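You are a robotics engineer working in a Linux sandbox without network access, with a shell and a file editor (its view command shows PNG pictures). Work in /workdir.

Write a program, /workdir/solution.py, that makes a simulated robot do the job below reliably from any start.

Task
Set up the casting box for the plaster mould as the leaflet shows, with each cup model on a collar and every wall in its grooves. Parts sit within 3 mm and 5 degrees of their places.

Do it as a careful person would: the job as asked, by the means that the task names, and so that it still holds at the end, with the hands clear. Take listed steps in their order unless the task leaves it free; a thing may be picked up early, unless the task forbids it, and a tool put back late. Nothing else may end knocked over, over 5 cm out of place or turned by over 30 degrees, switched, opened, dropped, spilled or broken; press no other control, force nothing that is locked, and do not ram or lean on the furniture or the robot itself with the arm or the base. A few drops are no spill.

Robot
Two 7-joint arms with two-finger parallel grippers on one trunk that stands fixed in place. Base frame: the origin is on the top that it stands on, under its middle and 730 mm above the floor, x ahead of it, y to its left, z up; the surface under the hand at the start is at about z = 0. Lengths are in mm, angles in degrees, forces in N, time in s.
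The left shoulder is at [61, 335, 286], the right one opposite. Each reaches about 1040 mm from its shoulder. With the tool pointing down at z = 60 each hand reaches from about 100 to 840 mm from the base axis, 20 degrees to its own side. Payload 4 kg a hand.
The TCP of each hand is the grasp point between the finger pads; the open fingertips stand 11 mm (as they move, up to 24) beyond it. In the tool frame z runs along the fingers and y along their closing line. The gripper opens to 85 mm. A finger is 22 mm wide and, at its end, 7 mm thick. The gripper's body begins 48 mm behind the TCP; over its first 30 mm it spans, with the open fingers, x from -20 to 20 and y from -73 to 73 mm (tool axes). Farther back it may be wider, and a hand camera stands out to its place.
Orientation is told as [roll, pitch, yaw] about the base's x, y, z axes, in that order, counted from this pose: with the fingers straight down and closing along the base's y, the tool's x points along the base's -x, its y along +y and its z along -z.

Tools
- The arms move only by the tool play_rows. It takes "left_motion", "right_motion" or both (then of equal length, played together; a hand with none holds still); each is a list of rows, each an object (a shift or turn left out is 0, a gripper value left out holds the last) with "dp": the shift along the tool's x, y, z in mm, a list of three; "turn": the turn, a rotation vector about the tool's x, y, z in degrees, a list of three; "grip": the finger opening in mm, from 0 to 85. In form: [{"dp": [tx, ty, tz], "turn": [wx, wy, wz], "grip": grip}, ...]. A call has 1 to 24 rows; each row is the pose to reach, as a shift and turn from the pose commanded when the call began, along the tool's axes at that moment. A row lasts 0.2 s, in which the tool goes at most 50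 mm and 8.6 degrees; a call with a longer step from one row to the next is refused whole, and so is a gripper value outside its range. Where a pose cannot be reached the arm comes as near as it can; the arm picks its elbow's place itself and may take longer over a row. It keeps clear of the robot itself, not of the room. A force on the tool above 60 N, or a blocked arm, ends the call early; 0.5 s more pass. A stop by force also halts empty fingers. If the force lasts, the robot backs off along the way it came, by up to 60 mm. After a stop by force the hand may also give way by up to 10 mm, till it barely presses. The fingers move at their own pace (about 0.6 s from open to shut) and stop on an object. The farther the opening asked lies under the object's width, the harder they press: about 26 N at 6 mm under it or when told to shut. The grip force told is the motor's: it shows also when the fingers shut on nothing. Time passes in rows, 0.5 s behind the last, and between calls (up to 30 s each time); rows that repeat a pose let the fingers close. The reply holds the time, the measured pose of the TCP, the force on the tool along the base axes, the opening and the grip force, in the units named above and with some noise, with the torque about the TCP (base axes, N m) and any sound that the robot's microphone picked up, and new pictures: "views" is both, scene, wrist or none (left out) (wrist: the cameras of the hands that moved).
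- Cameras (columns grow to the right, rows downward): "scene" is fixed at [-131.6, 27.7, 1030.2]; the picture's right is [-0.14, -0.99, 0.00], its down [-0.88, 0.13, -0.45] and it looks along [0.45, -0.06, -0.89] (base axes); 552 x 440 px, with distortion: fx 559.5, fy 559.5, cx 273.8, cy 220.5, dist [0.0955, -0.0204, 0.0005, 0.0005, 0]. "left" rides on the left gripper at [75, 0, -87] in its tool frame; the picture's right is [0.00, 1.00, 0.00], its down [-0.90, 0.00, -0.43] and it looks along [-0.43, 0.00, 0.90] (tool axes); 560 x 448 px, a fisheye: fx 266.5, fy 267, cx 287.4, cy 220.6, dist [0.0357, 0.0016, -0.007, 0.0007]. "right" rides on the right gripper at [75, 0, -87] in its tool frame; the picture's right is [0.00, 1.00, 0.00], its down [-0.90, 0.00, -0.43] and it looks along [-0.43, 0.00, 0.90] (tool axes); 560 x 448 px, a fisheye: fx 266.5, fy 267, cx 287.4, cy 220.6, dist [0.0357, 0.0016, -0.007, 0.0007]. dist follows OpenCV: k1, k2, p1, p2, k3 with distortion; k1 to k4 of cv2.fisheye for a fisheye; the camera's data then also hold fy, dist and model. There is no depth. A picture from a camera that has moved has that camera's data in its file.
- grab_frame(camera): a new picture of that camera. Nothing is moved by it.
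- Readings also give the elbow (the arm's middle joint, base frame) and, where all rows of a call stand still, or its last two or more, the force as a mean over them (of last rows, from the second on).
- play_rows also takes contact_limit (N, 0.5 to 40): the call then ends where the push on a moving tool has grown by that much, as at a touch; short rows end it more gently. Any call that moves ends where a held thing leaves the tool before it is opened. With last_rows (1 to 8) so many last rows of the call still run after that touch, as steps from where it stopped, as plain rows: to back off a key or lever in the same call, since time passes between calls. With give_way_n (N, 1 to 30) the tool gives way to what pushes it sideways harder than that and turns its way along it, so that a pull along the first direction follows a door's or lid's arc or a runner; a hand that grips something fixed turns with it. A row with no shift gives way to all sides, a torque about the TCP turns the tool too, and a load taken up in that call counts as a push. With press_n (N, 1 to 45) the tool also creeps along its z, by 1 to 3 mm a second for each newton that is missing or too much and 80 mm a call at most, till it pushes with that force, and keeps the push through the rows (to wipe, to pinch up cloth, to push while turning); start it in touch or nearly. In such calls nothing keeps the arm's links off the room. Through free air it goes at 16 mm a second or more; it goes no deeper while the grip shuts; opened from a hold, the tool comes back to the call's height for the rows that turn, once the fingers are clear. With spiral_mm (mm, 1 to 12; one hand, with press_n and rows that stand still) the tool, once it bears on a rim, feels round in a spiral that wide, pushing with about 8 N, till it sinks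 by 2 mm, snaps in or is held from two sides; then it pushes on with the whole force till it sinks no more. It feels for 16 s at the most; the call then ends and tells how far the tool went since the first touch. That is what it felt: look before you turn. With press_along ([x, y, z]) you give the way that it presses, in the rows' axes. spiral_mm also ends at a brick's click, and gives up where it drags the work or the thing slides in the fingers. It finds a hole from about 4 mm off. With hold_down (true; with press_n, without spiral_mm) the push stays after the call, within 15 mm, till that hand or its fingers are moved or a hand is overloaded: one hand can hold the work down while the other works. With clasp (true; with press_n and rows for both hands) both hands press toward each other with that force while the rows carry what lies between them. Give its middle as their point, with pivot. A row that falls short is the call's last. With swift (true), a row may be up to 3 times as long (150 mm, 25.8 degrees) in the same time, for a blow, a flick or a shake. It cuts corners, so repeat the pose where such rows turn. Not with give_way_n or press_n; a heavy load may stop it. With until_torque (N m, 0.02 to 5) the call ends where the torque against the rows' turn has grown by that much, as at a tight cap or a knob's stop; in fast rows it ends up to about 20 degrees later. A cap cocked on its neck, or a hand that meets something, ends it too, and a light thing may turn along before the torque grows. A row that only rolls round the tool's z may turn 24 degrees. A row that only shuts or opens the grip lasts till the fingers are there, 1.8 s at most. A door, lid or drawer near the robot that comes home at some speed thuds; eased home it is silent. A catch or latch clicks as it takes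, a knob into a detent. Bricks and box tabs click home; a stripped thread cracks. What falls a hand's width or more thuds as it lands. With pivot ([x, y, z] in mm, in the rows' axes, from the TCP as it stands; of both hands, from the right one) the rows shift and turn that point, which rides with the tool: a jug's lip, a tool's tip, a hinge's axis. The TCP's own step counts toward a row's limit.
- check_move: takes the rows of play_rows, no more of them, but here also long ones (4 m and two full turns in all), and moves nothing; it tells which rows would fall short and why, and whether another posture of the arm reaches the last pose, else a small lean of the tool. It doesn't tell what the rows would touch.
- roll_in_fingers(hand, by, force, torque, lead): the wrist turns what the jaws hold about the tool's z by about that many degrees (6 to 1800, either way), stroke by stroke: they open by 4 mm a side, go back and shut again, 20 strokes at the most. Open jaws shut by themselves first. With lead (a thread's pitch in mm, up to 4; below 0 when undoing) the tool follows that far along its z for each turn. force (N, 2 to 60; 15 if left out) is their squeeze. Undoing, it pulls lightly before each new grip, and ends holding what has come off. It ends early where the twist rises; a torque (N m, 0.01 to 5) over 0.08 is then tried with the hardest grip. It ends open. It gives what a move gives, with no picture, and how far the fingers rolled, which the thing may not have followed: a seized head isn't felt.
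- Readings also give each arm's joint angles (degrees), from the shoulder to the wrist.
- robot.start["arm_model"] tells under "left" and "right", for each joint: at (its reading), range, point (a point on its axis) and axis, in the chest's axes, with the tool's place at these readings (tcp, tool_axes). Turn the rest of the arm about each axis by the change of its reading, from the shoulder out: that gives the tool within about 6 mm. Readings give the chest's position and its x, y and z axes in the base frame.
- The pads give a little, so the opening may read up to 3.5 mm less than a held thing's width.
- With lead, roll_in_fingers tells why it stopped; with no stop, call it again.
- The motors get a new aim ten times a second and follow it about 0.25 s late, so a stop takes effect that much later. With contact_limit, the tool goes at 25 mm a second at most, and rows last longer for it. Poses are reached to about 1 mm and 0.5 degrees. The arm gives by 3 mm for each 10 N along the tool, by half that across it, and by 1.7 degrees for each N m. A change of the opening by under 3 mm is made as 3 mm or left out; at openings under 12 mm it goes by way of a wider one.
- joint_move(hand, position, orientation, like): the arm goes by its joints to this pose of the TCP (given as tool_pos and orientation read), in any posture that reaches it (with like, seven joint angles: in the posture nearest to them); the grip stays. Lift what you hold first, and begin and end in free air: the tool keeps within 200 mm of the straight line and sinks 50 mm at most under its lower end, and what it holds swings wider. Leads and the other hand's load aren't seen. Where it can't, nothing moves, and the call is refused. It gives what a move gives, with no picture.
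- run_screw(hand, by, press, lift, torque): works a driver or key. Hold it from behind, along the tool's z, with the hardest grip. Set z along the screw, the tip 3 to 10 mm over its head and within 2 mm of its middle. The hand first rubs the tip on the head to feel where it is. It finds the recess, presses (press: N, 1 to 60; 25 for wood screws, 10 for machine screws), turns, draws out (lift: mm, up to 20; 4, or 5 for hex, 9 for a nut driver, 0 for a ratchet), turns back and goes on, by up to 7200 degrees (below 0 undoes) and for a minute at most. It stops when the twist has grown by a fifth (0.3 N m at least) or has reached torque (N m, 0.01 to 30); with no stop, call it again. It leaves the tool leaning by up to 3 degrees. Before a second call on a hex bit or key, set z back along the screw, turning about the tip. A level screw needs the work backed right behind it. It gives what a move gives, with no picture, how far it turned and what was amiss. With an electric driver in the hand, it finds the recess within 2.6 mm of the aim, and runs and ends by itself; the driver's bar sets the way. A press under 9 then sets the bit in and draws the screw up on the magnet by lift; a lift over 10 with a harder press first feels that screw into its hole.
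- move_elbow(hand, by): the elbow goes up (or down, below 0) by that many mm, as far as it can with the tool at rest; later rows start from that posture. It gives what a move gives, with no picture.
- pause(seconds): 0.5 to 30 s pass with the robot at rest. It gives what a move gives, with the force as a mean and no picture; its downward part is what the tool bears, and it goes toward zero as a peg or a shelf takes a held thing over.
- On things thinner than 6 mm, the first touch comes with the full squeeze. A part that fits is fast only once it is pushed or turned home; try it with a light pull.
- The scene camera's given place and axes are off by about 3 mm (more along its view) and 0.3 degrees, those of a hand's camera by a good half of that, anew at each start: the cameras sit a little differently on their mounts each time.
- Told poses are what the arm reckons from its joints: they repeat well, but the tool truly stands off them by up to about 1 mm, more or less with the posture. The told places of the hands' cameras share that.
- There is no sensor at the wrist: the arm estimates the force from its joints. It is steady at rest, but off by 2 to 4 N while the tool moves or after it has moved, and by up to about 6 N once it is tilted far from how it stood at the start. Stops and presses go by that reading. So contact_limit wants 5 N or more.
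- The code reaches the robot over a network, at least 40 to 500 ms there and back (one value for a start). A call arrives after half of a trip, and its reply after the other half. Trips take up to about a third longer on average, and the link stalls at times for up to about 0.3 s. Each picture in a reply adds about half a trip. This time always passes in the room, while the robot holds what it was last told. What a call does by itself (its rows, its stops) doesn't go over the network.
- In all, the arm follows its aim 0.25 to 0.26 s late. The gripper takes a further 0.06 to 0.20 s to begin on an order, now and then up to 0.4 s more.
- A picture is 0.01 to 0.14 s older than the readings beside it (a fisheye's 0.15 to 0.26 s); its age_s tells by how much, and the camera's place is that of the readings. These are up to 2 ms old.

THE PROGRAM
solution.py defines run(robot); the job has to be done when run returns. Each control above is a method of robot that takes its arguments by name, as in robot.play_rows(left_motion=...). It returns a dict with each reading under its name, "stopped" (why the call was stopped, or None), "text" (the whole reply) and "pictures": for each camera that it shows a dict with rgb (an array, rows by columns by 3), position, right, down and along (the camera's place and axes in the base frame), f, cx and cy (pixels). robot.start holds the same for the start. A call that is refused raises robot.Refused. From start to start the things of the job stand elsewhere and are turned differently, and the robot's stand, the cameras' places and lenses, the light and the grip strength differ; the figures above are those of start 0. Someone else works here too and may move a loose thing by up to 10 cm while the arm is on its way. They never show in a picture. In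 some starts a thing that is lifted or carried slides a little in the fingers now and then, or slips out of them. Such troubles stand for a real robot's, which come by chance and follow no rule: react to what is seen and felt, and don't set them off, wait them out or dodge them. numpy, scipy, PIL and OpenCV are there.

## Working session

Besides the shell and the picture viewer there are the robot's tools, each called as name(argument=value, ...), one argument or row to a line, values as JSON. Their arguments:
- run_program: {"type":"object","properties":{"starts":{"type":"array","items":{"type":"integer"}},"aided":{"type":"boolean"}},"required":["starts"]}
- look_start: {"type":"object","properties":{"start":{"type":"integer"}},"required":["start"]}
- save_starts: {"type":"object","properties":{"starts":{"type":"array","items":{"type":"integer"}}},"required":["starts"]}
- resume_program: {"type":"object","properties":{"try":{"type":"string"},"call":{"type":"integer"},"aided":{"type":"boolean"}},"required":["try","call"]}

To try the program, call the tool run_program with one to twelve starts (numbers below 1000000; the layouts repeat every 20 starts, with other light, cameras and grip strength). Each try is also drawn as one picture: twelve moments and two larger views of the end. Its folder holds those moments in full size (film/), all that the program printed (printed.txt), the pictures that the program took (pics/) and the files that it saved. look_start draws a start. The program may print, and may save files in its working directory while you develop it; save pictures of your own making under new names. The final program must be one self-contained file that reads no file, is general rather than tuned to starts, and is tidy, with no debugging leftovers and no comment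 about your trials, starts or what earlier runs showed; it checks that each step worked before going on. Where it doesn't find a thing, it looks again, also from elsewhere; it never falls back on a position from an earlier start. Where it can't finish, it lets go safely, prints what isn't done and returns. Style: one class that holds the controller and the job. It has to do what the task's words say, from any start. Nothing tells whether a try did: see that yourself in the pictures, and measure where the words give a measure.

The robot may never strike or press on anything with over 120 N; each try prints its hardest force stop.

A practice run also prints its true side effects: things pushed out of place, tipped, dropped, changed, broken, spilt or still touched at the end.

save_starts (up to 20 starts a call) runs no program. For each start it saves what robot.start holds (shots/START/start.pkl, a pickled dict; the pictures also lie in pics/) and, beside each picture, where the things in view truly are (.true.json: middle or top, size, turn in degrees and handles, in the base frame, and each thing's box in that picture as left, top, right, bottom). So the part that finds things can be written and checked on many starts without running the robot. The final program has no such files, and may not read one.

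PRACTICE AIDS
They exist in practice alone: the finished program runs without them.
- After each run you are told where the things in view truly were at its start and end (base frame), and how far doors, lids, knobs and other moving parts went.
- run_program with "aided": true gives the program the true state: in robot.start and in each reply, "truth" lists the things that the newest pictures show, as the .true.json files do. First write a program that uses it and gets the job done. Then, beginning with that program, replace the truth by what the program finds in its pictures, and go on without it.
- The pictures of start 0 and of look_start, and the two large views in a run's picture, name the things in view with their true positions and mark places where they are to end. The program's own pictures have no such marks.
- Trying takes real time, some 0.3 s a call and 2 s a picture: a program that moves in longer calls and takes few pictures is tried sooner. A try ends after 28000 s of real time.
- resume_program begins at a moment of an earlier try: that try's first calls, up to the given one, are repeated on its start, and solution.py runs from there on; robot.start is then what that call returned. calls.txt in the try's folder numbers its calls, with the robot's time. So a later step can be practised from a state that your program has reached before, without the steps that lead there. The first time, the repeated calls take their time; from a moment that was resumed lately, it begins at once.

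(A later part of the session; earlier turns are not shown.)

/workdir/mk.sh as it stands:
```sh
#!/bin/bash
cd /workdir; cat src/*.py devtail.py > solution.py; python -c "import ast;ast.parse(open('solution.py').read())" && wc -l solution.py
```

```bash
cd /workdir && ./mk.sh && wc -l src/*.py solution.py && cat src/g_job.py
```

```text
1551 solution.py
   141 src/a_geometry.py
   177 src/b_shapes.py
   205 src/c_vision.py
   179 src/d_search.py
   126 src/e_arm.py
    76 src/f_plan.py
   617 src/g_job.py
  1551 solution.py
  3072 total


# ---------------------------------------------------------------- the job

SAFE_HEIGHT = 152.0
STANDOFF = 60.0
HOVER = 18.0
UNSEEN_SLIDE = 25.0
SIDES = {"left": 1, "right": -1}
OTHER = {"left": "right", "right": "left"}
LOOKOUTS = (("left", 280, 20, 90), ("left", 320, 250, 90), ("left", 320, 380, -90), ("left", 300, 130, -90),
            ("right", 280, 40, -90), ("right", 300, -170, -90), ("right", 300, -380, -90), ("right", 300, -380, 90),
            ("right", 300, -100, 90))
MOST_SETBACKS = 8
SWIVELS = (0, 20, -20, 40, -40, 60, -60)
SEARCH_ORDER = ("long wall", "short wall", "collar", "red cup", "tie bar", "post", "grey cup")


class CastingBoxJob:
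    """Drives the two arms through the leaflet's steps. A RuntimeError stands for a step that has to be done anew."""

    def __init__(self, robot):
        self.robot = robot
        self.state = robot.start
        self.arms = {hand: make_arm(robot.start, hand) for hand in HANDS}
        self.aims = {hand: self.tool(hand) for hand in HANDS}
        self.mounts = {hand: inverse(self.tool(hand)) @ told_camera(robot.start["pictures"][hand]) for hand in HANDS}
        self.steps = make_places()
        self.places = [place for step in self.steps for place in step]
        self.board = self.base = self.held = None
        self.parts, self.bays, self.tried, self.snags, self.parked = [], [], [], [], set()
        self.active = HANDS[0]

    # ------------------------------------------------------------ readings

    def tool(self, hand):
        pose = shift(*self.state[f"{hand}_tool_pos"])
        pose[:3, :3] = Rotation.from_euler("xyz", self.state[f"{hand}_orientation"], degrees=True).as_matrix()
        return pose @ TOOL_DOWN

    def opening(self, hand):
        return float(np.clip(self.state[f"{hand}_grip_width"], 0, 86))

    def angles(self, hand):
        return np.array(self.state[f"{hand}_joint angles"], float)

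    def view(self, hand):
        return make_view(self.state["pictures"][hand], self.tool(hand), self.opening(hand), self.mounts[hand])

    def is_holding(self, hand, kind):
        return -3.5 < self.opening(hand) - GRASPS[kind].width < 2.0

    # ------------------------------------------------------------ what stands in the way

    def room(self):
        frame = shift(*self.board[:2, 3])
        return [(frame, body) for body in (SHELF, *BRACKETS, LEAFLET)] + [(np.eye(4), body) for body in MAST]

    def fixtures(self):
        return self.room() + [(shift(*arm.points[0, :2]), body) for arm in self.arms.values() for body in ARM_FOOT]

    def things(self, without=None):
        return [solid for part in self.parts if part is not without for solid in solids_of(part.kind, part.pose)]

    def blockers(self, without=None):
        return self.things(without) + solids_of("base", self.base)

    def body(self, hand):
        """Points on the hand and on what it holds, in the tool frame."""
        points = hand_shape(round(self.opening(hand))).skin
        if self.held and self.held.hand == hand:
            points = np.vstack([points, carry(self.held.grip, SHAPES[self.held.kind].skin)])
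        return points

    # ------------------------------------------------------------ moves

    def play(self, hand, poses, grip=None, look=False, **options):
        """Plays rows through poses on a line, and tells whether all were played. Only a contact limit may end them."""
        start, goal = self.aims[hand], poses[-1]
        rows = [row_of(start, pose) for pose in poses + [goal] * look]
        if grip is not None:
            rows[0]["grip"] = float(np.clip(grip, 0, 85))
        self.state = self.robot.play_rows(**{f"{hand}_motion": rows}, views="wrist" if look else "none", **options)
        if self.state["stopped"] and "contact_limit" in options:
            way, gone = (goal - start)[:3, 3], (self.tool(hand) - start)[:3, 3]
            self.aims[hand] = between(start, goal, np.clip(gone @ way / (way @ way), 0, 1))
            self.check_hold(hand)
            return False
        self.check_arrival(hand, goal)
        return True

    def has_lost(self, hand):
        return self.held is not None and self.held.hand == hand and not self.is_holding(hand, self.held.kind)

    def check_hold(self, hand):
        if self.has_lost(hand):
            kind, self.held = self.held.kind, None
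            raise RuntimeError(f"the {kind} has slipped out of the fingers")

    def check_arrival(self, hand, goal):
        short = self.state["stopped"] or np.linalg.norm((self.tool(hand) - goal)[:3, 3]) > 6
        self.aims[hand] = self.tool(hand) if short else goal
        self.check_hold(hand)
        if short:
            raise RuntimeError(f"the {hand} hand fell short: {self.state['stopped'] or 'its way is barred'}")

    def slide(self, hand, goal, pace=30.0, **options):
        """Moves the hand straight to the goal, by about so many mm a row."""
        step = step_between(self.aims[hand], goal)
        count = int(min(22, max(np.linalg.norm(step[:3]) / pace, np.linalg.norm(step[3:]) / 5.0))) + 1
        return self.play(hand, [between(self.aims[hand], goal, (row + 1) / count) for row in range(count)], **options)

    def look(self, hand):
        self.slide(hand, self.aims[hand], look=True)
        return self.view(hand)

    def glance(self, hand):
        self.state = {**self.state, "pictures": self.robot.grab_frame(camera=hand)["pictures"]}
        return self.view(hand)

    def raised(self, pose, points):
        """The pose, lifted as far as is needed for the points that ride on it to clear everything on the table."""
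        return shift(z=max(0.0, SAFE_HEIGHT - carry(pose, points)[:, 2].min())) @ pose

    def rise(self, hand):
        above = self.raised(self.aims[hand], self.body(hand))
        if above[2, 3] > self.aims[hand][2, 3] + 3:
            self.slide(hand, above)

    def postures(self, hand, path):
        """The joint angles along a path of slides, with the least swivel that keeps the arm off the room; or None."""
        arm, room = self.arms[hand], self.room()
        for swivel in SWIVELS:
            angles = elbow_up(arm, path[0], swivel)
            if angles is None and swivel == 0:
                break
            if angles is not None and (passed := follow(arm, angles, path, room)):
                return passed
        return None

    def rehearse(self, hand, path, opening):
        """Makes sure that the robot would not keep the hand from sliding along a path."""
        rows = [{**row_of(self.aims[hand], pose), "grip": opening} for pose in path]
        if "fall short" in self.robot.check_move(**{f"{hand}_motion": rows})["text"]:
            raise RuntimeError(f"the way of the {hand} hand is barred")

    def swing(self, hand, pose, angles):
        orientation = Rotation.from_matrix((pose @ TOOL_DOWN)[:3, :3]).as_euler("xyz", degrees=True)
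        self.state = self.robot.joint_move(hand=hand, position=pose[:3, 3].tolist(), orientation=orientation.tolist(),
                                           like=angles.tolist())

    def travel(self, hand, goal, onward=()):
        """Takes the hand by its joints to a pose above everything on the table, from which it can slide onward.

        An arm that meets something goes back, and keeps away from that posture from then on.
        """
        self.rise(hand)
        arm, body, idle = self.arms[hand], self.body(hand)[::3], [(self.tool(OTHER[hand]), IDLE_HAND)]
        room, fixtures = self.room() + idle, self.fixtures() + idle

        def margins(angles):
            points = carry(forward(arm, angles)[0], body)
            return np.r_[points[:, 2].min() - (SAFE_HEIGHT - 10), 650 - np.abs(points[:, 1]).max(),
                         self.board[0, 3] + 260 - points[:, 0].max(), clearances(points, fixtures, 15) - 12,
                         link_clearances(arm, angles, room) - 7, angles - arm.limits[:, 0] - 3,
                         arm.limits[:, 1] - angles - 3,
                         [np.abs(angles - snag)[:4].max() - 12 for other, snag in self.snags if other == hand]]

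        ends = self.postures(hand, [goal, *onward])
        way = ends and route(self.angles(hand), ends[0], margins)
        if not way:
            raise RuntimeError(f"the {hand} hand finds no clear way")
        self.parked.discard(hand)
        for angles, pose in zip(way, [forward(arm, angles)[0] for angles in way[:-1]] + [goal]):
            before = self.tool(hand), self.angles(hand)
            try:
                self.swing(hand, pose, angles)
            except self.robot.Refused:
                self.snags.append((hand, (before[1] + angles) / 2))
                raise
            if self.state["stopped"] and not self.has_lost(hand):
                self.snags.append((hand, self.angles(hand)))
                self.swing(hand, *before)
            self.check_arrival(hand, pose)

    def park(self, hand):
        if hand not in self.parked:
            self.travel(hand, tool_pose(290, SIDES[hand] * 520, 190, SIDES[hand] * 100))
            self.parked.add(hand)

    def take_turn(self, hand):
        """Gets the other hand out of this one's way."""
        self.park(OTHER[hand])
        self.active = hand

    def look_from(self, hand, x, y, yaw, height=200):
        self.take_turn(hand)
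        if self.opening(hand) < 80:
            self.rise(hand)
            self.slide(hand, self.aims[hand], grip=85)
        poses = [tool_pose(x, y, height, yaw + extra) for extra in (0, 25, -25)]
        self.travel(hand, next((pose for pose in poses if self.postures(hand, [pose])), poses[0]))
        return self.look(hand)

    def look_at(self, point, yaw=90):
        """A picture from above a point, by the hand that works there."""
        hand = self.active if abs(point[1]) < 150 else HANDS[int(point[1] < 0)]
        return self.look_from(hand, np.clip(point[0], 270, self.board[0, 3] + 20), np.clip(point[1], -520, 520), yaw, 180)

    # ------------------------------------------------------------ keeping track of the parts

    def set_base(self, pose):
        self.base = pose
        for part in self.parts:
            if part.seat is not None:
                part.pose = pose @ part.seat

    def track_base(self, views, hidden=()):
        """Fits the base, with all that is seated on it, to pictures, and tells whether it is there; None if hidden."""
        loose = [solid for part in self.parts if part.seat is None for solid in solids_of(part.kind, part.pose)]
        sights = [sight(view, loose + list(hidden)) for view in views]
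        found = fit(assembly(self.parts), self.base, sights, (3, 3, 1, 0.5, 0.5, 2), (4, 4, 0, 0, 0, 2))
        DEBUG("base", step_between(self.base, found.pose), round(found.support, 2), found.count)
        if found.count < 80:
            return None
        if found.support > CONVINCING:
            self.set_base(found.pose)
        return bool(found.support > CONVINCING)

    def missing(self, kind):
        return sum(place.kind == kind for place in self.places) - sum(part.kind == kind for part in self.parts)

    def refit(self, part, views, search=6):
        """Fits a loose part anew near its last pose; None where the views don't show that place."""
        return identify(part.kind, stances(part.kind, part.pose, self.board), views, self.blockers(part), search)

    def forget(self, part):
        self.parts = [other for other in self.parts if other is not part]
        for place in self.places:
            place.part = None if place.part is part else place.part

    def update(self, views):
        """Checks the base and the loose parts against new pictures, and searches these for what is missing."""
        near = [view for view, _, _ in sights_of("base", self.base, views, [])]
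        if near and self.track_base(near) is False:
            for pose in discover("base", 1, views, self.board, []):
                self.set_base(pose @ turn(z=180 * (pose[:3, 0] @ self.base[:3, 0] < 0)))
        for part in [part for part in self.parts if part.seat is None]:
            found = self.refit(part, views)
            if found and found.support < CONVINCING:
                DEBUG("gone", part.kind, part.pose[:3, 3], round(found.support, 2), found.count)
                self.forget(part)
            elif found:
                part.pose = found.pose
        for kind in filter(self.missing, SEARCH_ORDER):
            for pose in discover(kind, self.missing(kind), views, self.board, self.blockers() + self.bays * ("wall" not in kind)):
                DEBUG("found", kind, pose[:3, 3], round(tilt_of(pose)))
                self.parts.append(Record(kind=kind, pose=pose, seat=None))
                self.bays += [(pose, HOLDER_BAY)] * ("wall" in kind)

    def survey(self):
        """Calibrates the cameras, and finds the board, the base and the parts."""
        NOTE("survey")
        self.board = find_board([self.glance(hand) for hand in HANDS])
        views = [self.look_from(*lookout) for lookout in LOOKOUTS]
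        for hand in HANDS:
            calibrate([view for view in views if view.mount is self.mounts[hand]])
        self.board = find_board(views)
        bases = discover("base", 1, views, self.board, [])
        if not bases:
            raise RuntimeError("the base is not to be seen")
        self.base = stained_end_first(bases[0], views)
        self.board = fit(SHAPES["board"], self.board, [sight(view, self.blockers()) for view in views],
                         (5, 5, 0.1, 0.02, 0.02, 1), (4, 4, 0, 0, 0, 0)).pose
        DEBUG("board", self.board[:3, 3], yaw_of(self.board), "base", self.base[:3, 3], yaw_of(self.base))
        self.update(views)

    def search(self, spot):
        """Looks at a spot from two sides. While a part is missing, it looks at the box and from all lookouts, too."""
        NOTE("search")
        views = [self.look_at(spot, yaw) for yaw in (90, -90)]
        self.update(views)
        if any(map(self.missing, SEARCH_ORDER)) or not self.open_places():
            self.check_box()
        for lookout in sorted(LOOKOUTS, key=lambda lookout: np.linalg.norm(lookout[1:3] - spot[:2])):
            if any(map(self.missing, SEARCH_ORDER)):
                views.append(self.look_from(*lookout))
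                self.update(views)

    # ------------------------------------------------------------ planning

    def stations(self, pose, opening, load):
        """The poses that the hand passes on its way down to this one, empty, and up again with its load."""
        skin, standoff = hand_shape(round(opening)).skin, pose @ shift(z=-STANDOFF)
        return [self.raised(standoff, skin), standoff, pose, self.raised(pose, np.vstack([skin, load]))]

    def effort(self, hand, pose, opening, load, limit, picking):
        """What speaks against picking up or setting down a load at this pose; infinite beyond the limit."""
< truncated lines 310-343 >
... GRASPS[part.kind].ways for hand in HANDS]
        best, seats = Record(cost=np.inf), {}
        for cost, part, hand, way in sorted(options, key=lambda option: option[0]):
            key = (part.kind, hand, way.style)
            if cost + seats.get(key, 0) < best.cost - 3:
                cost += self.effort(hand, part.pose @ way.tool, GRASPS[part.kind].width + 16,
                                    carry(way.grip, SHAPES[part.kind].skin), best.cost - cost, True)
                if cost < best.cost - 3:
                    if key not in seats:
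                        seats[key] = self.best_seat(hand, part.kind, way.grip, places)[0]
                    if cost + seats[key] < best.cost:
                        best = Record(cost=cost + seats[key], part=part, hand=hand, way=way)
        return best if best.cost < np.inf else None

    # ------------------------------------------------------------ one part

    def check_surroundings(self, view, spot):
        """Makes sure that the loose parts round a spot still stand where they did."""
        for part in self.parts:
            if part.seat is None and np.linalg.norm(part.pose[:3, 3] - spot) < 220:
                found = self.refit(part, [view], 3)
                if found and found.count > 60 and found.support < DOUBTFUL:
                    DEBUG("other", part.kind, part.pose[:3, 3], round(found.support, 2), found.count)
                    raise RuntimeError(f"a {part.kind} is not where it was")

    def check_part(self, part, views):
        """Fits the part to the newest picture and then to all of them, and makes sure that it hasn't moved."""
        before = part.pose
        for some, search in ((views[-1:], 8), (views, 3)):
            found = self.refit(part, some, search)
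            DEBUG("part", *([step_between(part.pose, found.pose), round(found.support, 2), found.count] if found else []))
            if found and found.support > DOUBTFUL:
                part.pose = aligned(part.kind, found.pose, before)
            elif found or some is views:
                raise RuntimeError(f"the {part.kind} is not where it was")
        step = step_between(before, part.pose)
        if np.linalg.norm(step[:3]) > 6 or np.linalg.norm(step[3:]) > 8:
            raise RuntimeError(f"the {part.kind} has moved")

    def pick(self, plan):
        hand, part, grasp, width = plan.hand, plan.part, plan.way.tool, GRASPS[plan.part.kind].width
        NOTE("approach " + part.kind)
        self.take_turn(hand)
        self.tried.append((hand, part.pose @ grasp))
        above, *onward = self.stations(part.pose @ grasp, width + 16, carry(plan.way.grip, SHAPES[part.kind].skin))
        self.travel(hand, above, onward)
        self.rehearse(hand, onward, width + 16)
        views = [self.look(hand)]
        self.check_surroundings(views[0], part.pose[:3, 3])
        self.slide(hand, part.pose @ grasp @ shift(z=-STANDOFF), grip=width + 16, look=True)
        views.append(self.view(hand))
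        self.check_part(part, views)
        self.slide(hand, part.pose @ grasp @ shift(z=5 - STANDOFF), 3)
        if not self.slide(hand, part.pose @ grasp, 5, contact_limit=10, look=True):
            raise RuntimeError(f"the fingers met something at the {part.kind}")
        views.append(self.view(hand))
        self.check_part(part, views)
        if np.linalg.norm(step_between(self.tool(hand), part.pose @ grasp)[:3]) > 1.5:
            self.slide(hand, part.pose @ grasp, 3)
        grip = inverse(self.tool(hand)) @ part.pose
        NOTE("grip " + part.kind)
        self.slide(hand, self.aims[hand], grip=width - 12)
        DEBUG("grip", step_between(inverse(grasp), grip), self.opening(hand))
        if not self.is_holding(hand, part.kind):
            self.slide(hand, self.aims[hand], grip=width + 16)
            raise RuntimeError(f"the fingers missed the {part.kind}")
        self.forget(part)
        self.held = Record(kind=part.kind, hand=hand, grip=squared(grip, plan.way.grip), pads=plan.way.pads,
                           origin=part.pose)
        self.slide(hand, shift(z=25) @ self.aims[hand], 8)

    def track_held(self, view):
        """Fits the held part to the picture, since it may slide and tip between the pads. A wall shows too little."""
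        held = self.held
        if "wall" not in held.kind:
            sights = [sight(view, self.blockers(), view.tool)]
            square, tipped = (fit(SHAPES[held.kind], held.grip, sights, spread, (2, 0, 12, 0, 0, 0), held.pads)
                              for spread in ((1.5, 0.5, 4, 0.1, 0.5, 0.1), (3, 1, 6, 3, 5, 0.1)))
            found = tipped if tipped.support > square.support + 0.1 else square
            DEBUG("held", step_between(held.grip @ held.pads, found.pose @ held.pads), round(square.support, 2), round(tipped.support, 2), found.count)
            if found.support > CONVINCING:
                held.grip = found.pose

    def height_over(self, seat):
        return step_between(seat, self.tool(self.held.hand) @ self.held.grip)[2]

    def lower(self, seat, entry):
        """Lowers the held part along the axis of a seat, and tells whether it got there.

        Where a chamfer pushes the hand aside, the way down goes on from there.
        """
        held, height = self.held, entry + 4
        start = seat @ shift(z=height) @ inverse(held.grip)
        self.slide(held.hand, shift(*8 * seat[:3, 2]) @ start, 3)
        self.slide(held.hand, start, 3)
        for _ in range(3):
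            drops = [*np.arange(1.5, min(7.5, height), 1.5),
                     *np.linspace(min(7.5, height), height + 1.5, int(min(17, height / 2.5)) + 2)]
            before = step_between(seat, self.tool(held.hand) @ held.grip)
            free = self.play(held.hand, [shift(*-drop * seat[:3, 2]) @ start for drop in drops], contact_limit=8)
            DEBUG("lower", before, step_between(seat, self.tool(held.hand) @ held.grip), free, self.state[f"{held.hand}_wrist_force"])
            if not 2.0 < self.height_over(seat) < min(height, entry) - 1.0:
                break
            start, height = shift(*(self.tool(held.hand) - start)[:3, 3]) @ start, self.height_over(seat)
        if self.height_over(seat) > 2.0:
            self.track_held(self.look(held.hand))
        return self.height_over(seat) < (UNSEEN_SLIDE if "wall" in held.kind else 2.5)

    def insert(self, places):
        """Sets the held part into the best of the places."""
        held = self.held
        hand = held.hand
        _, place, heading = self.best_seat(hand, held.kind, held.grip, places)
        if place is None:
            raise RuntimeError(f"the {held.kind} can't be set in as it is held")

        def seat():
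            return self.base @ seat_of(place) @ turn(z=heading)

        def hover():
            return seat() @ shift(z=place.entry + HOVER) @ inverse(held.grip)

        NOTE("carry " + held.kind)
        onward = self.stations(seat() @ inverse(held.grip), self.opening(hand) + 10, self.body(hand))[2::-1]
        self.travel(hand, self.raised(hover(), self.body(hand)), onward)
        self.rehearse(hand, onward, self.opening(hand))
        aside = 0.0
        for steps in (0, 1, -1, 2, -2):
            NOTE("hover " + held.kind)
            self.slide(hand, hover(), look=True)
            view = self.view(hand)
            self.track_held(view)
            hidden = solids_of(held.kind, view.tool @ held.grip)
            if not self.track_base([view], hidden):
                raise RuntimeError("the base is not where it was")
            for post in place.posts:
                self.inspect(post, [(view, self.base)], hidden)
            NOTE("lower " + held.kind)
            if self.lower(seat() @ shift(*steps * aside * held.pads[:3, 0]), place.entry):
                return self.release(place, heading)
            tipped = step_between(seat() @ held.pads, self.tool(hand) @ held.grip @ held.pads)[4]
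            aside = aside or np.copysign(2.5 if "wall" in held.kind else 1.0, tipped)
            climb = place.entry + HOVER - self.height_over(seat())
            self.slide(hand, shift(*climb * seat()[:3, 2]) @ self.aims[hand], 8)
        raise RuntimeError(f"the {held.kind} doesn't go home")

    def let_go(self):
        """Opens the fingers, and draws the hand back from the part that it has set down."""
        held, hand = self.held, self.held.hand
        part, self.held = Record(kind=held.kind, pose=self.tool(hand) @ held.grip, seat=None), None
        self.parts.append(part)
        self.slide(hand, self.aims[hand], grip=GRASPS[held.kind].width + 10)
        self.slide(hand, self.aims[hand] @ shift(z=-STANDOFF), 15)
        return part

    def release(self, place, heading):
        NOTE("release " + place.kind)
        hand, part = self.held.hand, self.let_go()
        place.part, part.seat = part, seat_of(place) @ turn(z=heading)
        part.pose = self.base @ part.seat
        self.slide(hand, self.aims[hand], grip=85, look=True)
        view = self.view(hand)
        if not self.track_base([view]) or self.inspect(place, [(view, self.base)]) != "home":
            self.check_box()

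    def put_back(self):
        NOTE("put back")
        held = self.held
        goal = held.origin @ inverse(held.grip)
        if np.linalg.norm((goal - self.aims[held.hand])[:2, 3]) > 10 or self.aims[held.hand][2, 3] > goal[2, 3] + 35:
            self.travel(held.hand, self.raised(goal, self.body(held.hand)), [goal])
            self.slide(held.hand, shift(z=35) @ goal)
        self.slide(held.hand, shift(z=-3) @ goal, 2.5, contact_limit=8)
        self.let_go()

    def set_down(self):
        """Lowers the held part where it is, until it bears on something, and lets go of it."""
        hand = self.held.hand
        lowest = carry(self.aims[hand], self.body(hand))[:, 2].min()
        self.slide(hand, shift(z=-lowest) @ self.aims[hand], 4, contact_limit=8)
        self.let_go()

    def inspect(self, place, looks, hidden=()):
        """What (view, pose of the base) pairs show of a place: that it is hidden, empty, or its part askew or home."""
        sights = [sight(view, self.blockers(place.part) + list(hidden), base) for view, base in looks]
        found = fit(SHAPES[place.kind], place.seat, sights, (2, 2, 1, 0.5, 0.5, 2),
                    (2, 2, 12 * (len(looks) > 1), 0, 0, 0))
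        DEBUG("seat", place.kind, step_between(place.seat, found.pose), round(found.support, 2), found.count)
        if found.count < 40:
            return "hidden"
        if found.support < DOUBTFUL or not (place.part or found.support > CONVINCING and
                                            has_tint(place.kind, found.pose, sights)):
            return "empty"
        place.seen = found.pose
        distance, angle = misfit(place, found.pose)
        return "home" if distance < 4 and angle < 5 else "askew"

    def check_box(self):
        """Looks at the box from two sides, and takes note of which parts are in their places."""
        NOTE("check")
        looks = []
        for yaw in (90, -90):
            view = self.look_at(self.base[:3, 3], yaw)
            if not self.track_base([view]):
                raise RuntimeError("the base is not where it was")
            looks.append((view, self.base))
        for place in [place for place in self.places if place.part] + self.open_places():
            if place.part or self.missing(place.kind):
                state = self.inspect(place, looks)
                if state == "home" and not place.part:
                    place.part = Record(kind=place.kind, pose=self.base @ place.seat, seat=place.seat)
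                    self.parts.append(place.part)
                elif state in ("empty", "askew") and place.part:
                    DEBUG("WRONG", place.kind, state)
                    self.forget(place.part)
                if state == "askew":
                    self.parts.append(Record(kind=place.kind, pose=self.base @ place.seen, seat=None))

    # ------------------------------------------------------------ the whole job

    def open_places(self):
        """The open places of the first step that isn't done."""
        return next(filter(None, ([place for place in step if place.part is None] for step in self.steps)), [])

    def next_places(self):
        """The places to choose from. Posts go in from the side where the board bears the base."""
        places = self.open_places()
        if places[0].kind == "post":
            return [min(places, key=lambda place: board_edge(self.board, (self.base @ place.seat)[:2, 3])[0])]
        return places

    def build(self):
        if self.base is None:
            self.survey()
        while step := self.open_places():
            places = self.next_places()
            plan = self.plan(places)
            if plan is None:
                raise RuntimeError(f"no {places[0].kind} is to be had")
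            DEBUG(plan.part.kind, plan.hand, plan.part.pose[:3, 3], plan.way.style, round(180 - tilt_of(plan.part.pose @ plan.way.tool)), "cost", round(plan.cost), self.state["time"])
            self.pick(plan)
            self.insert(places)
            if all(place.part for place in step):
                self.check_box()

    def free_hand(self):
        """Puts back what the hand holds, or else draws the empty hand back from where it works."""
        if self.held:
            self.put_back()
        elif self.aims[self.active][2, 3] < SAFE_HEIGHT:
            self.slide(self.active, self.aims[self.active] @ shift(z=-30), 10)

    def recover(self):
        """Frees the hand, and looks anew at where it was."""
        NOTE("recover")
        spot = self.aims[self.active][:3, 3]
        self.free_hand()
        if self.base is not None:
            self.search(spot)
        elif self.board is None:
            for hand in HANDS:
                self.slide(hand, shift(x=-15) @ self.aims[hand] @ turn(z=15))

    def attempt(self, action, *arguments):
        try:
            action(*arguments)
            return True
        except (RuntimeError, self.robot.Refused) as error:
            print(f"Setback: {error}.")
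            return False

    def run(self):
        setbacks, done = Counter(), self.attempt(self.build)
        while not done and max(setbacks.values(), default=0) < MOST_SETBACKS:
            setbacks[sum(place.part is None for place in self.places)] += 1
            done = self.attempt(self.recover) and self.attempt(self.build)
        if not self.attempt(self.free_hand) and self.held:
            self.attempt(self.set_down)
        for hand in HANDS * (self.board is not None):
            self.attempt(self.park, hand)
        left = [place.kind for place in self.places if place.part is None]
        print("All parts are in their places." if done else f"Not done: {', '.join(left) or 'the last check'}.")


def run(robot):
    CastingBoxJob(robot).run()
```

```bash
cd /workdir && sed -n 305,348p src/g_job.py && cat src/a_geometry.py src/b_shapes.py
```

```text
                       between(pose, lifted, 0.5), lifted):
            gaps = np.minimum(gaps, clearances(carry(passed, skin), obstacles, 14))
            if gaps.min() < 1.5 or 1.5 * (14 - gaps).sum() > limit:
                return np.inf
        postures = self.postures(hand, stations if picking else stations[::-1])
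        if not postures:
            return np.inf
        strain = max(0.4 * max(0, abs(angles[6]) - 130) + max(0, angles[3] - 134) + 0.2 * abs(angles[2]) +
                     max(0, 40 - angles[3]) for angles in postures)
        repeats = sum(hand == other and (np.abs(step_between(pose, tried)) < 20).all() for other, tried in self.tried)
        return 1.5 * (14 - gaps).sum() + strain + 15 * repeats

    def best_seat(self, hand, kind, grip, places, limit=np.inf):
        """The least effort, the place and the heading for a part that sits in the tool by this grip."""
        best, load = (np.inf, None, None), carry(grip, SHAPES[kind].skin)
        for place in places:
            for heading in place.headings:
                if place.kind == kind and best[0] > 2:
                    pose = self.base @ seat_of(place) @ turn(z=heading) @ inverse(grip)
                    effort = self.effort(hand, pose, GRASPS[kind].width + 10, load, min(limit, best[0]), False)
                    best = (effort, place, heading) if effort < best[0] else best
        return best

    def plan(self, places):
        """Chooses one of the loose parts for these places, the hand, the grasp and the place; None if there is none."""
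        options = [(way.cost + 0.25 * max(0.0, -SIDES[hand] * part.pose[1, 3]) + 10 * (hand in self.parked), part, hand, way)
                   for part in self.parts if part.seat is None and part.kind in [place.kind for place in places]
                   for way in GRASPS[part.kind].ways for hand in HANDS]
        best, seats = Record(cost=np.inf), {}
        for cost, part, hand, way in sorted(options, key=lambda option: option[0]):
            key = (part.kind, hand, way.style)
            if cost + seats.get(key, 0) < best.cost - 3:
                cost += self.effort(hand, part.pose @ way.tool, GRASPS[part.kind].width + 16,
                                    carry(way.grip, SHAPES[part.kind].skin), best.cost - cost, True)
                if cost < best.cost - 3:
                    if key not in seats:
                        seats[key] = self.best_seat(hand, part.kind, way.grip, places)[0]
                    if cost + seats[key] < best.cost:
                        best = Record(cost=cost + seats[key], part=part, hand=hand, way=way)
        return best if best.cost < np.inf else None

    # ------------------------------------------------------------ one part

    def check_surroundings(self, view, spot):
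"""Sets up the casting box: collars, cup models, corner posts, walls and tie bars, in the leaflet's order.

Every part is found by fitting a model of its edges to the pictures of the hand cameras. Poses are 4 x 4
matrices; lengths are in mm and angles in degrees. A part's frame lies in the middle of its underside.
"""
from collections import Counter
from functools import lru_cache
from itertools import product
from types import SimpleNamespace as Record

import cv2
import numpy as np
from scipy.ndimage import gaussian_filter1d
from scipy.spatial import ConvexHull
from scipy.spatial.transform import Rotation

HANDS = ("left", "right")
UP = np.array([0.0, 0.0, 1.0])
TOOL_DOWN = np.diag([-1.0, 1.0, -1.0, 1.0])


# ---------------------------------------------------------------- poses and convex solids

def shift(x=0.0, y=0.0, z=0.0):
    pose = np.eye(4)
    pose[:3, 3] = x, y, z
    return pose


def turn(x=0.0, y=0.0, z=0.0):
    """The pose of a rotation vector."""
    pose = np.eye(4)
    pose[:3, :3] = cv2.Rodrigues(np.radians([x, y, z]))[0]
    return pose


def inverse(pose):
    result = np.eye(4)
    result[:3, :3] = pose[:3, :3].T
    result[:3, 3] = -pose[:3, :3].T @ pose[:3, 3]
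    return result


def carry(pose, points):
    return np.asarray(points, float) @ pose[:3, :3].T + pose[:3, 3]


def rotation_of(pose):
    return Rotation.from_matrix(pose[:3, :3]).as_rotvec(degrees=True)


def nudged(pose, step):
    """The pose after a shift and a turn along its own axes."""
    return pose @ shift(*step[:3]) @ turn(*step[3:])


def step_between(start, end):
    relative = inverse(start) @ end
    return np.r_[relative[:3, 3], rotation_of(relative)]


def row_of(start, end):
    step = step_between(start, end)
    return {"dp": step[:3].tolist(), "turn": step[3:].tolist()}


def between(start, end, share):
    return nudged(start, share * step_between(start, end))


def unit(vectors):
    return vectors / (np.linalg.norm(vectors, axis=-1, keepdims=True) + 1e-12)


def tilt_of(pose):
    return np.degrees(np.arccos(np.clip(pose[2, 2], -1, 1)))


def yaw_of(pose):
    return np.degrees(np.arctan2(pose[1, 0], pose[0, 0]))


def solid(corners, bevels=()):
    """The convex body round some points, as planes whose normals point outward.

    Bevels are the normals of further planes that touch it, to make distances from an edge truer.
    """
    corners = np.asarray(corners, float)
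    planes = np.unique(ConvexHull(corners).equations.round(5), axis=0)
    planes = np.vstack([planes, *[np.r_[normal, -(corners @ normal).max()] for normal in map(unit, np.array(bevels))]])
    middle = (corners.min(0) + corners.max(0)) / 2
    return Record(corners=corners, normals=planes[:, :3], offsets=planes[:, 3], middle=middle,
                  radius=np.linalg.norm(corners - middle, axis=1).max())


def box(xs, ys, zs, bevels=()):
    return solid(list(product(xs, ys, zs)), bevels)


def revolved(profile, x=0.0, y=0.0):
    angles = np.radians(np.arange(0, 360, 22.5))
    return solid([(x + r * np.cos(a), y + r * np.sin(a), z) for r, z in profile for a in angles])


def gap(body, points):
    """How far the points lie outside the solid; never too much, and below 0 inside it."""
    return (points @ body.normals.T + body.offsets).max(axis=-1)


def crosses(body, points, eye, margin):
    """Which sight lines from the points to the eye pass through the solid, grown by the margin."""
    height = points @ body.normals.T + body.offsets - margin
    rise = (eye - points) @ body.normals.T
    share = -height / np.where(np.abs(rise) < 1e-9, 1e-9, rise)
    enters = np.where(rise < -1e-9, share, 0.0).max(axis=1)
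    leaves = np.where(rise >= -1e-9, share, 1.0).min(axis=1)
    return np.maximum(enters, 0.0) < np.minimum(leaves, 1.0)


def skin(body, spacing):
    """Points spread over the surface of a solid."""
    low, high = body.corners.min(0), body.corners.max(0)
    axes = [np.linspace(a, b, int((b - a) / spacing) + 2) for a, b in zip(low, high)]
    points = np.stack(np.meshgrid(*axes), -1).reshape(-1, 3)
    heights = points @ body.normals.T + body.offsets
    depth = heights.max(axis=1)
    points = points - depth[:, None] * body.normals[heights.argmax(axis=1)]
    keep = (np.abs(depth) < 0.55 * spacing) & (gap(body, points) < 0.5)
    return np.vstack([body.corners, points[keep]])


def clearances(points, obstacles, enough):
    """The least distance from the points to each of the (pose, solid) obstacles, up to what is enough."""
    low, high = points.min(0), points.max(0)
    least = np.full(len(obstacles), float(enough))
    for index, (pose, body) in enumerate(obstacles):
        middle = carry(pose, body.middle)
        if np.linalg.norm(middle - np.clip(middle, low, high)) < body.radius + enough:
            near = points[((points - middle) ** 2).sum(axis=1) < (body.radius + enough) ** 2]
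            least[index] = gap(body, carry(inverse(pose), near)).min(initial=enough)
    return least

# ---------------------------------------------------------------- the parts and the hand

BOARD = Record(length=840.0, width=300.0, top=12.0)
BASE = Record(length=250.0, width=174.0, top=20.0, floor=9.0, socket=27.3, socket_x=97.4, socket_y=59.5,
              pin_x=41.0, pin_radius=4.85, pin_top=48.0)
COLLAR = Record(radius=28.0, height=14.0, hole=5.3)
POST = Record(half=13.0, height=97.0, chamfer=2.0, groove=5.0, groove_depth=7.0, pin=-2.0, pin_radius=4.0,
              pin_top=111.0)
WALL = Record(long=182.0, short=106.0, thickness=6.0, height=84.0)
HOLDER = Record(floor=12.0, bay=((-62, 62), (-30, 30), (-12, 21)))
BAR = Record(hole_x=62.0, hole=4.5, end=11.5, height=13.0, half=8.0)
RED_PROFILE = ((23.9, 0), (23.8, 16), (23.2, 24), (21.8, 32), (19.4, 40), (15.5, 47), (13.1, 48), (12.3, 51))
GREY_PROFILE = ((24, 0), (23.8, 16), (23.3, 22), (20.8, 28), (17.8, 33), (12.3, 36), (9, 37), (8.9, 40))


def line(start, end, spacing):
    """Samples of a straight edge, as rows of place and direction; its very ends are left out."""
    start, end = np.array(start, float), np.array(end, float)
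    length = np.linalg.norm(end - start)
    trim = min(1.5, length / 3) / length
    shares = np.linspace(trim, 1 - trim, max(2, round(length / spacing)))[:, None]
    return np.hstack([start + shares * (end - start), np.tile((end - start) / length, (len(shares), 1))])


def loop(corners, z, spacing):
    return np.vstack([line((*a, z), (*b, z), spacing) for a, b in zip(corners, corners[1:] + corners[:1])])


def rectangle(half_x, half_y, x=0.0, y=0.0):
    return [(x - half_x, y - half_y), (x + half_x, y - half_y), (x + half_x, y + half_y), (x - half_x, y + half_y)]


def circle(radius, z, count, x=0.0, y=0.0):
    angles = np.linspace(0, 2 * np.pi, count, endpoint=False)
    cos, sin = np.cos(angles), np.sin(angles)
    return np.column_stack([x + radius * cos, y + radius * sin, z + 0 * cos, -sin, cos, 0 * cos])


def uprights(corners, low, high, spacing):
    return np.vstack([line((*corner, low), (*corner, high), spacing) for corner in corners])


def flank(profile, spacing, x=0.0, y=0.0):
    """Samples of a turned surface, as rows of axis x, axis y, radius, height and the normal's two parts."""
    rows = []
    for (r0, z0), (r1, z1) in zip(profile, profile[1:]):
        length = np.hypot(r1 - r0, z1 - z0)
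        count = max(1, round(length / spacing))
        rows += [(x, y, r0 + share * (r1 - r0), z0 + share * (z1 - z0), (z1 - z0) / length, (r0 - r1) / length)
                 for share in (np.arange(count) + 0.5) / count]
    return np.array(rows)


def shape(solids, edges, tint, period, flanks=(), girth=None):
    """A part's model.

    The tint is the logarithm of red over green and of green over blue. The part looks alike, or nearly, when it is
    turned by the period; 0 stands for a round one. The girth is its outline from above, where its edges don't give it.
    """
    edges = np.vstack(edges)
    return Record(solids=solids, edges=edges, tint=np.array(tint), leeway=0.21 + 0.2 * np.hypot(*tint), period=period,
                  flanks=np.vstack([np.zeros((0, 6)), *flanks]), girth=edges if girth is None else np.vstack(girth),
                  skin=np.vstack([skin(body, max(5.0, body.radius / 20)) for body in solids]))


def board_shape():
    x, y = BOARD.length / 2, BOARD.width / 2
    return shape([box((-x, x), (-y, y), (0, BOARD.top))], [loop(rectangle(x, y), BOARD.top, 6)], (0.08, 0.17), 180)


def base_shape():
    x, y = BASE.length / 2, BASE.width / 2
    pin = ((BASE.pin_radius, BASE.top), (BASE.pin_radius, BASE.pin_top))
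    top = [loop(rectangle(x, y), BASE.top, 3)]
    top += [loop(rectangle(BASE.socket / 2, BASE.socket / 2, a * BASE.socket_x, b * BASE.socket_y), BASE.top, 4)
            for a, b in product((-1, 1), repeat=2)]
    pins = [circle(BASE.pin_radius, BASE.pin_top - 1, 12, a * BASE.pin_x) for a in (-1, 1)]
    return shape([box((-x, x), (-y, y), (0, BASE.top))] + [revolved(pin, a * BASE.pin_x) for a in (-1, 1)],
                 [*top, *pins, loop(rectangle(x, y), 0, 8)], (-0.28, -0.05), 180,
                 [flank(pin, 4, a * BASE.pin_x) for a in (-1, 1)], top)


def collar_shape():
    profile = ((COLLAR.radius, 0), (COLLAR.radius, COLLAR.height))
    rims = [circle(radius, z, count) for z in (COLLAR.height, 0) for radius, count in
            ((COLLAR.radius, 72), (COLLAR.hole, 20))]
    return shape([revolved(profile)], rims, (0.11, 0.75), 0, [flank(profile, 3)], rims[:3])


def cup_shape(profile, tint):
    foot, top = circle(*profile[0], 60), circle(*profile[-1], 36)
    return shape([revolved(profile)], [foot, top], tint, 0, [flank(profile, 1.5)], [foot, circle(*profile[2], 60)])


def post_shape():
    """The grooves lie in the faces toward +x and +y."""
    h, g, d = POST.half, POST.groove, POST.half - POST.groove_depth
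    top = [(-h, -h), (h, -h), (h, -g), (d, -g), (d, g), (h, g), (h, h), (g, h), (g, d), (-g, d), (-g, h), (-h, h)]
    pin = ((POST.pin_radius, POST.height), (POST.pin_radius, POST.pin_top))
    edges = [loop(top, POST.height, 1.5), loop(rectangle(h, h), POST.chamfer, 1.5),
             uprights(rectangle(h, h), POST.chamfer, POST.height, 4),
             circle(POST.pin_radius, POST.pin_top - 0.7, 12, POST.pin, POST.pin)]
    return shape([box((-h, h), (-h, h), (0, POST.height)), revolved(pin, POST.pin, POST.pin)], edges, (-0.02, -0.02),
                 90, [flank(pin, 3, POST.pin, POST.pin)], [loop(rectangle(h, h), z, 2) for z in (0, POST.height)])


def wall_shape(length):
    x, y = length / 2, WALL.thickness / 2
    top = [loop(rectangle(x, y), WALL.height, 3)]
    top += [line((a * x, -y, WALL.height), (a * x, y, WALL.height), 0.6) for a in (-1, 1)]
    ends = [uprights(rectangle(x, y), 20, WALL.height, 4)] + [line((a * x, -y, 0), (a * x, y, 0), 1) for a in (-1, 1)]
    return shape([box((-x, x), (-y, y), (0, WALL.height))], top + ends, (-0.03, -0.04), 180, girth=top)


def bar_shape():
    end = ((BAR.end, 0), (BAR.end, BAR.height))
    x = BAR.hole_x - np.sqrt(BAR.end ** 2 - BAR.half ** 2)
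    edges = [line((-x, y, z), (x, y, z), 3) for y in (-BAR.half, BAR.half) for z in (0, BAR.height)]
    for side in (-BAR.hole_x, BAR.hole_x):
        rims = np.vstack([circle(BAR.end, z, 36, side) for z in (0, BAR.height)])
        edges += [rims[np.abs(rims[:, 0]) > x + 1], circle(BAR.hole, BAR.height, 20, side)]
    solids = [box((-x, x), (-BAR.half, BAR.half), (0, BAR.height))]
    return shape(solids + [revolved(end, side) for side in (-BAR.hole_x, BAR.hole_x)], edges, (0.77, 0.13), 180)


SHAPES = {"board": board_shape(), "base": base_shape(), "collar": collar_shape(),
          "red cup": cup_shape(RED_PROFILE, (0.45, 0.26)), "grey cup": cup_shape(GREY_PROFILE, (-0.03, -0.07)),
          "post": post_shape(), "long wall": wall_shape(WALL.long), "short wall": wall_shape(WALL.short),
          "tie bar": bar_shape()}


def solids_of(kind, pose):
    return [(pose, body) for body in SHAPES[kind].solids]


def assembly(parts):
    """The base and the parts that are seated on it, as one shape."""
    base, seated = SHAPES["base"], [(SHAPES[part.kind], part.seat) for part in parts if part.seat is not None]
    edges = [np.hstack([carry(seat, form.edges[:, :3]), form.edges[:, 3:] @ seat[:3, :3].T]) for form, seat in seated]
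    solids = [solid(carry(seat, body.corners)) for form, seat in seated for body in form.solids]
    return Record(edges=np.vstack([base.edges, *edges]), solids=base.solids + solids, flanks=base.flanks)


def fingertip(opening):
    """How far the fingertips stand beyond the TCP; they swing on links."""
    return 11.0 + 0.95 * (np.sqrt(57.15 ** 2 - (opening / 2 - 4.9) ** 2) - 43.0)


@lru_cache(maxsize=None)
def hand_shape(opening):
    """The hand in the tool frame. Its camera sees the solids called jaws."""
    g, tip = opening / 2, fingertip(opening)
    elbow = (62.0 + 0.07 * (85 - opening), -87.0 + 0.27 * (85 - opening))
    outer = [(g + 3, tip - 39), (g + 14, tip - 38), (g + 33, tip - 49), (g + 33, tip - 57), (elbow[0] + 7, elbow[1]),
             (elbow[0], elbow[1] - 8), (30, -92)]
    inner = [(g + 1, tip - 46), (g + 16, tip - 46), (21, -80), (5, -80)]
    jaws = [box((-20, 20), (-24, 24), (-102, -50)), box((-20, 20), (-38, 38), (-102, -60))]
    for side in (-1, 1):
        jaws += [box((-11, 11), (side * g, side * (g + 7)), (tip - 40, tip)),
                 box((-9, 9), (side * (g + 6), side * (g + 14)), (tip - 42, tip - 7)),
                 solid([(x, side * y, z) for y, z in outer for x in (-14, 14)]),
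                 solid([(x, side * y, z) for y, z in inner for x in (-20, 20)])]
    body = [revolved(((39, -100), (42, -250))), box((58, 94), (-16, 16), (-116, -84)),
            box((30, 62), (-6, 6), (-128, -100)), box((-59, -35), (-22, 22), (-122, -84)),
            box((30, 80), (-48, 48), (-170, -140))]
    return Record(jaws=jaws, skin=np.vstack([skin(b, 6.0) for b in jaws] + [skin(b, 12.0) for b in body]))


def pads_shape(opening):
    """The edges of the wide open finger pads that the hand's camera sees best, in the tool frame."""
    g, edges = opening / 2 + 0.4, []
    for side in (-1, 1):
        inner, outer = side * g, side * (g + 6.5)
        edges += [line((-7, inner, 11.9), (7, inner, 11.9), 1), line((-11.4, inner, -24), (-11.4, inner, 4), 1.5),
                  line((9.7, inner, 9.85), (9.7, outer, 9.85), 0.5), line((10.7, outer, -2), (10.7, outer, 8), 1)]
    return Record(solids=[], edges=np.vstack(edges), flanks=np.zeros((0, 6)))
```

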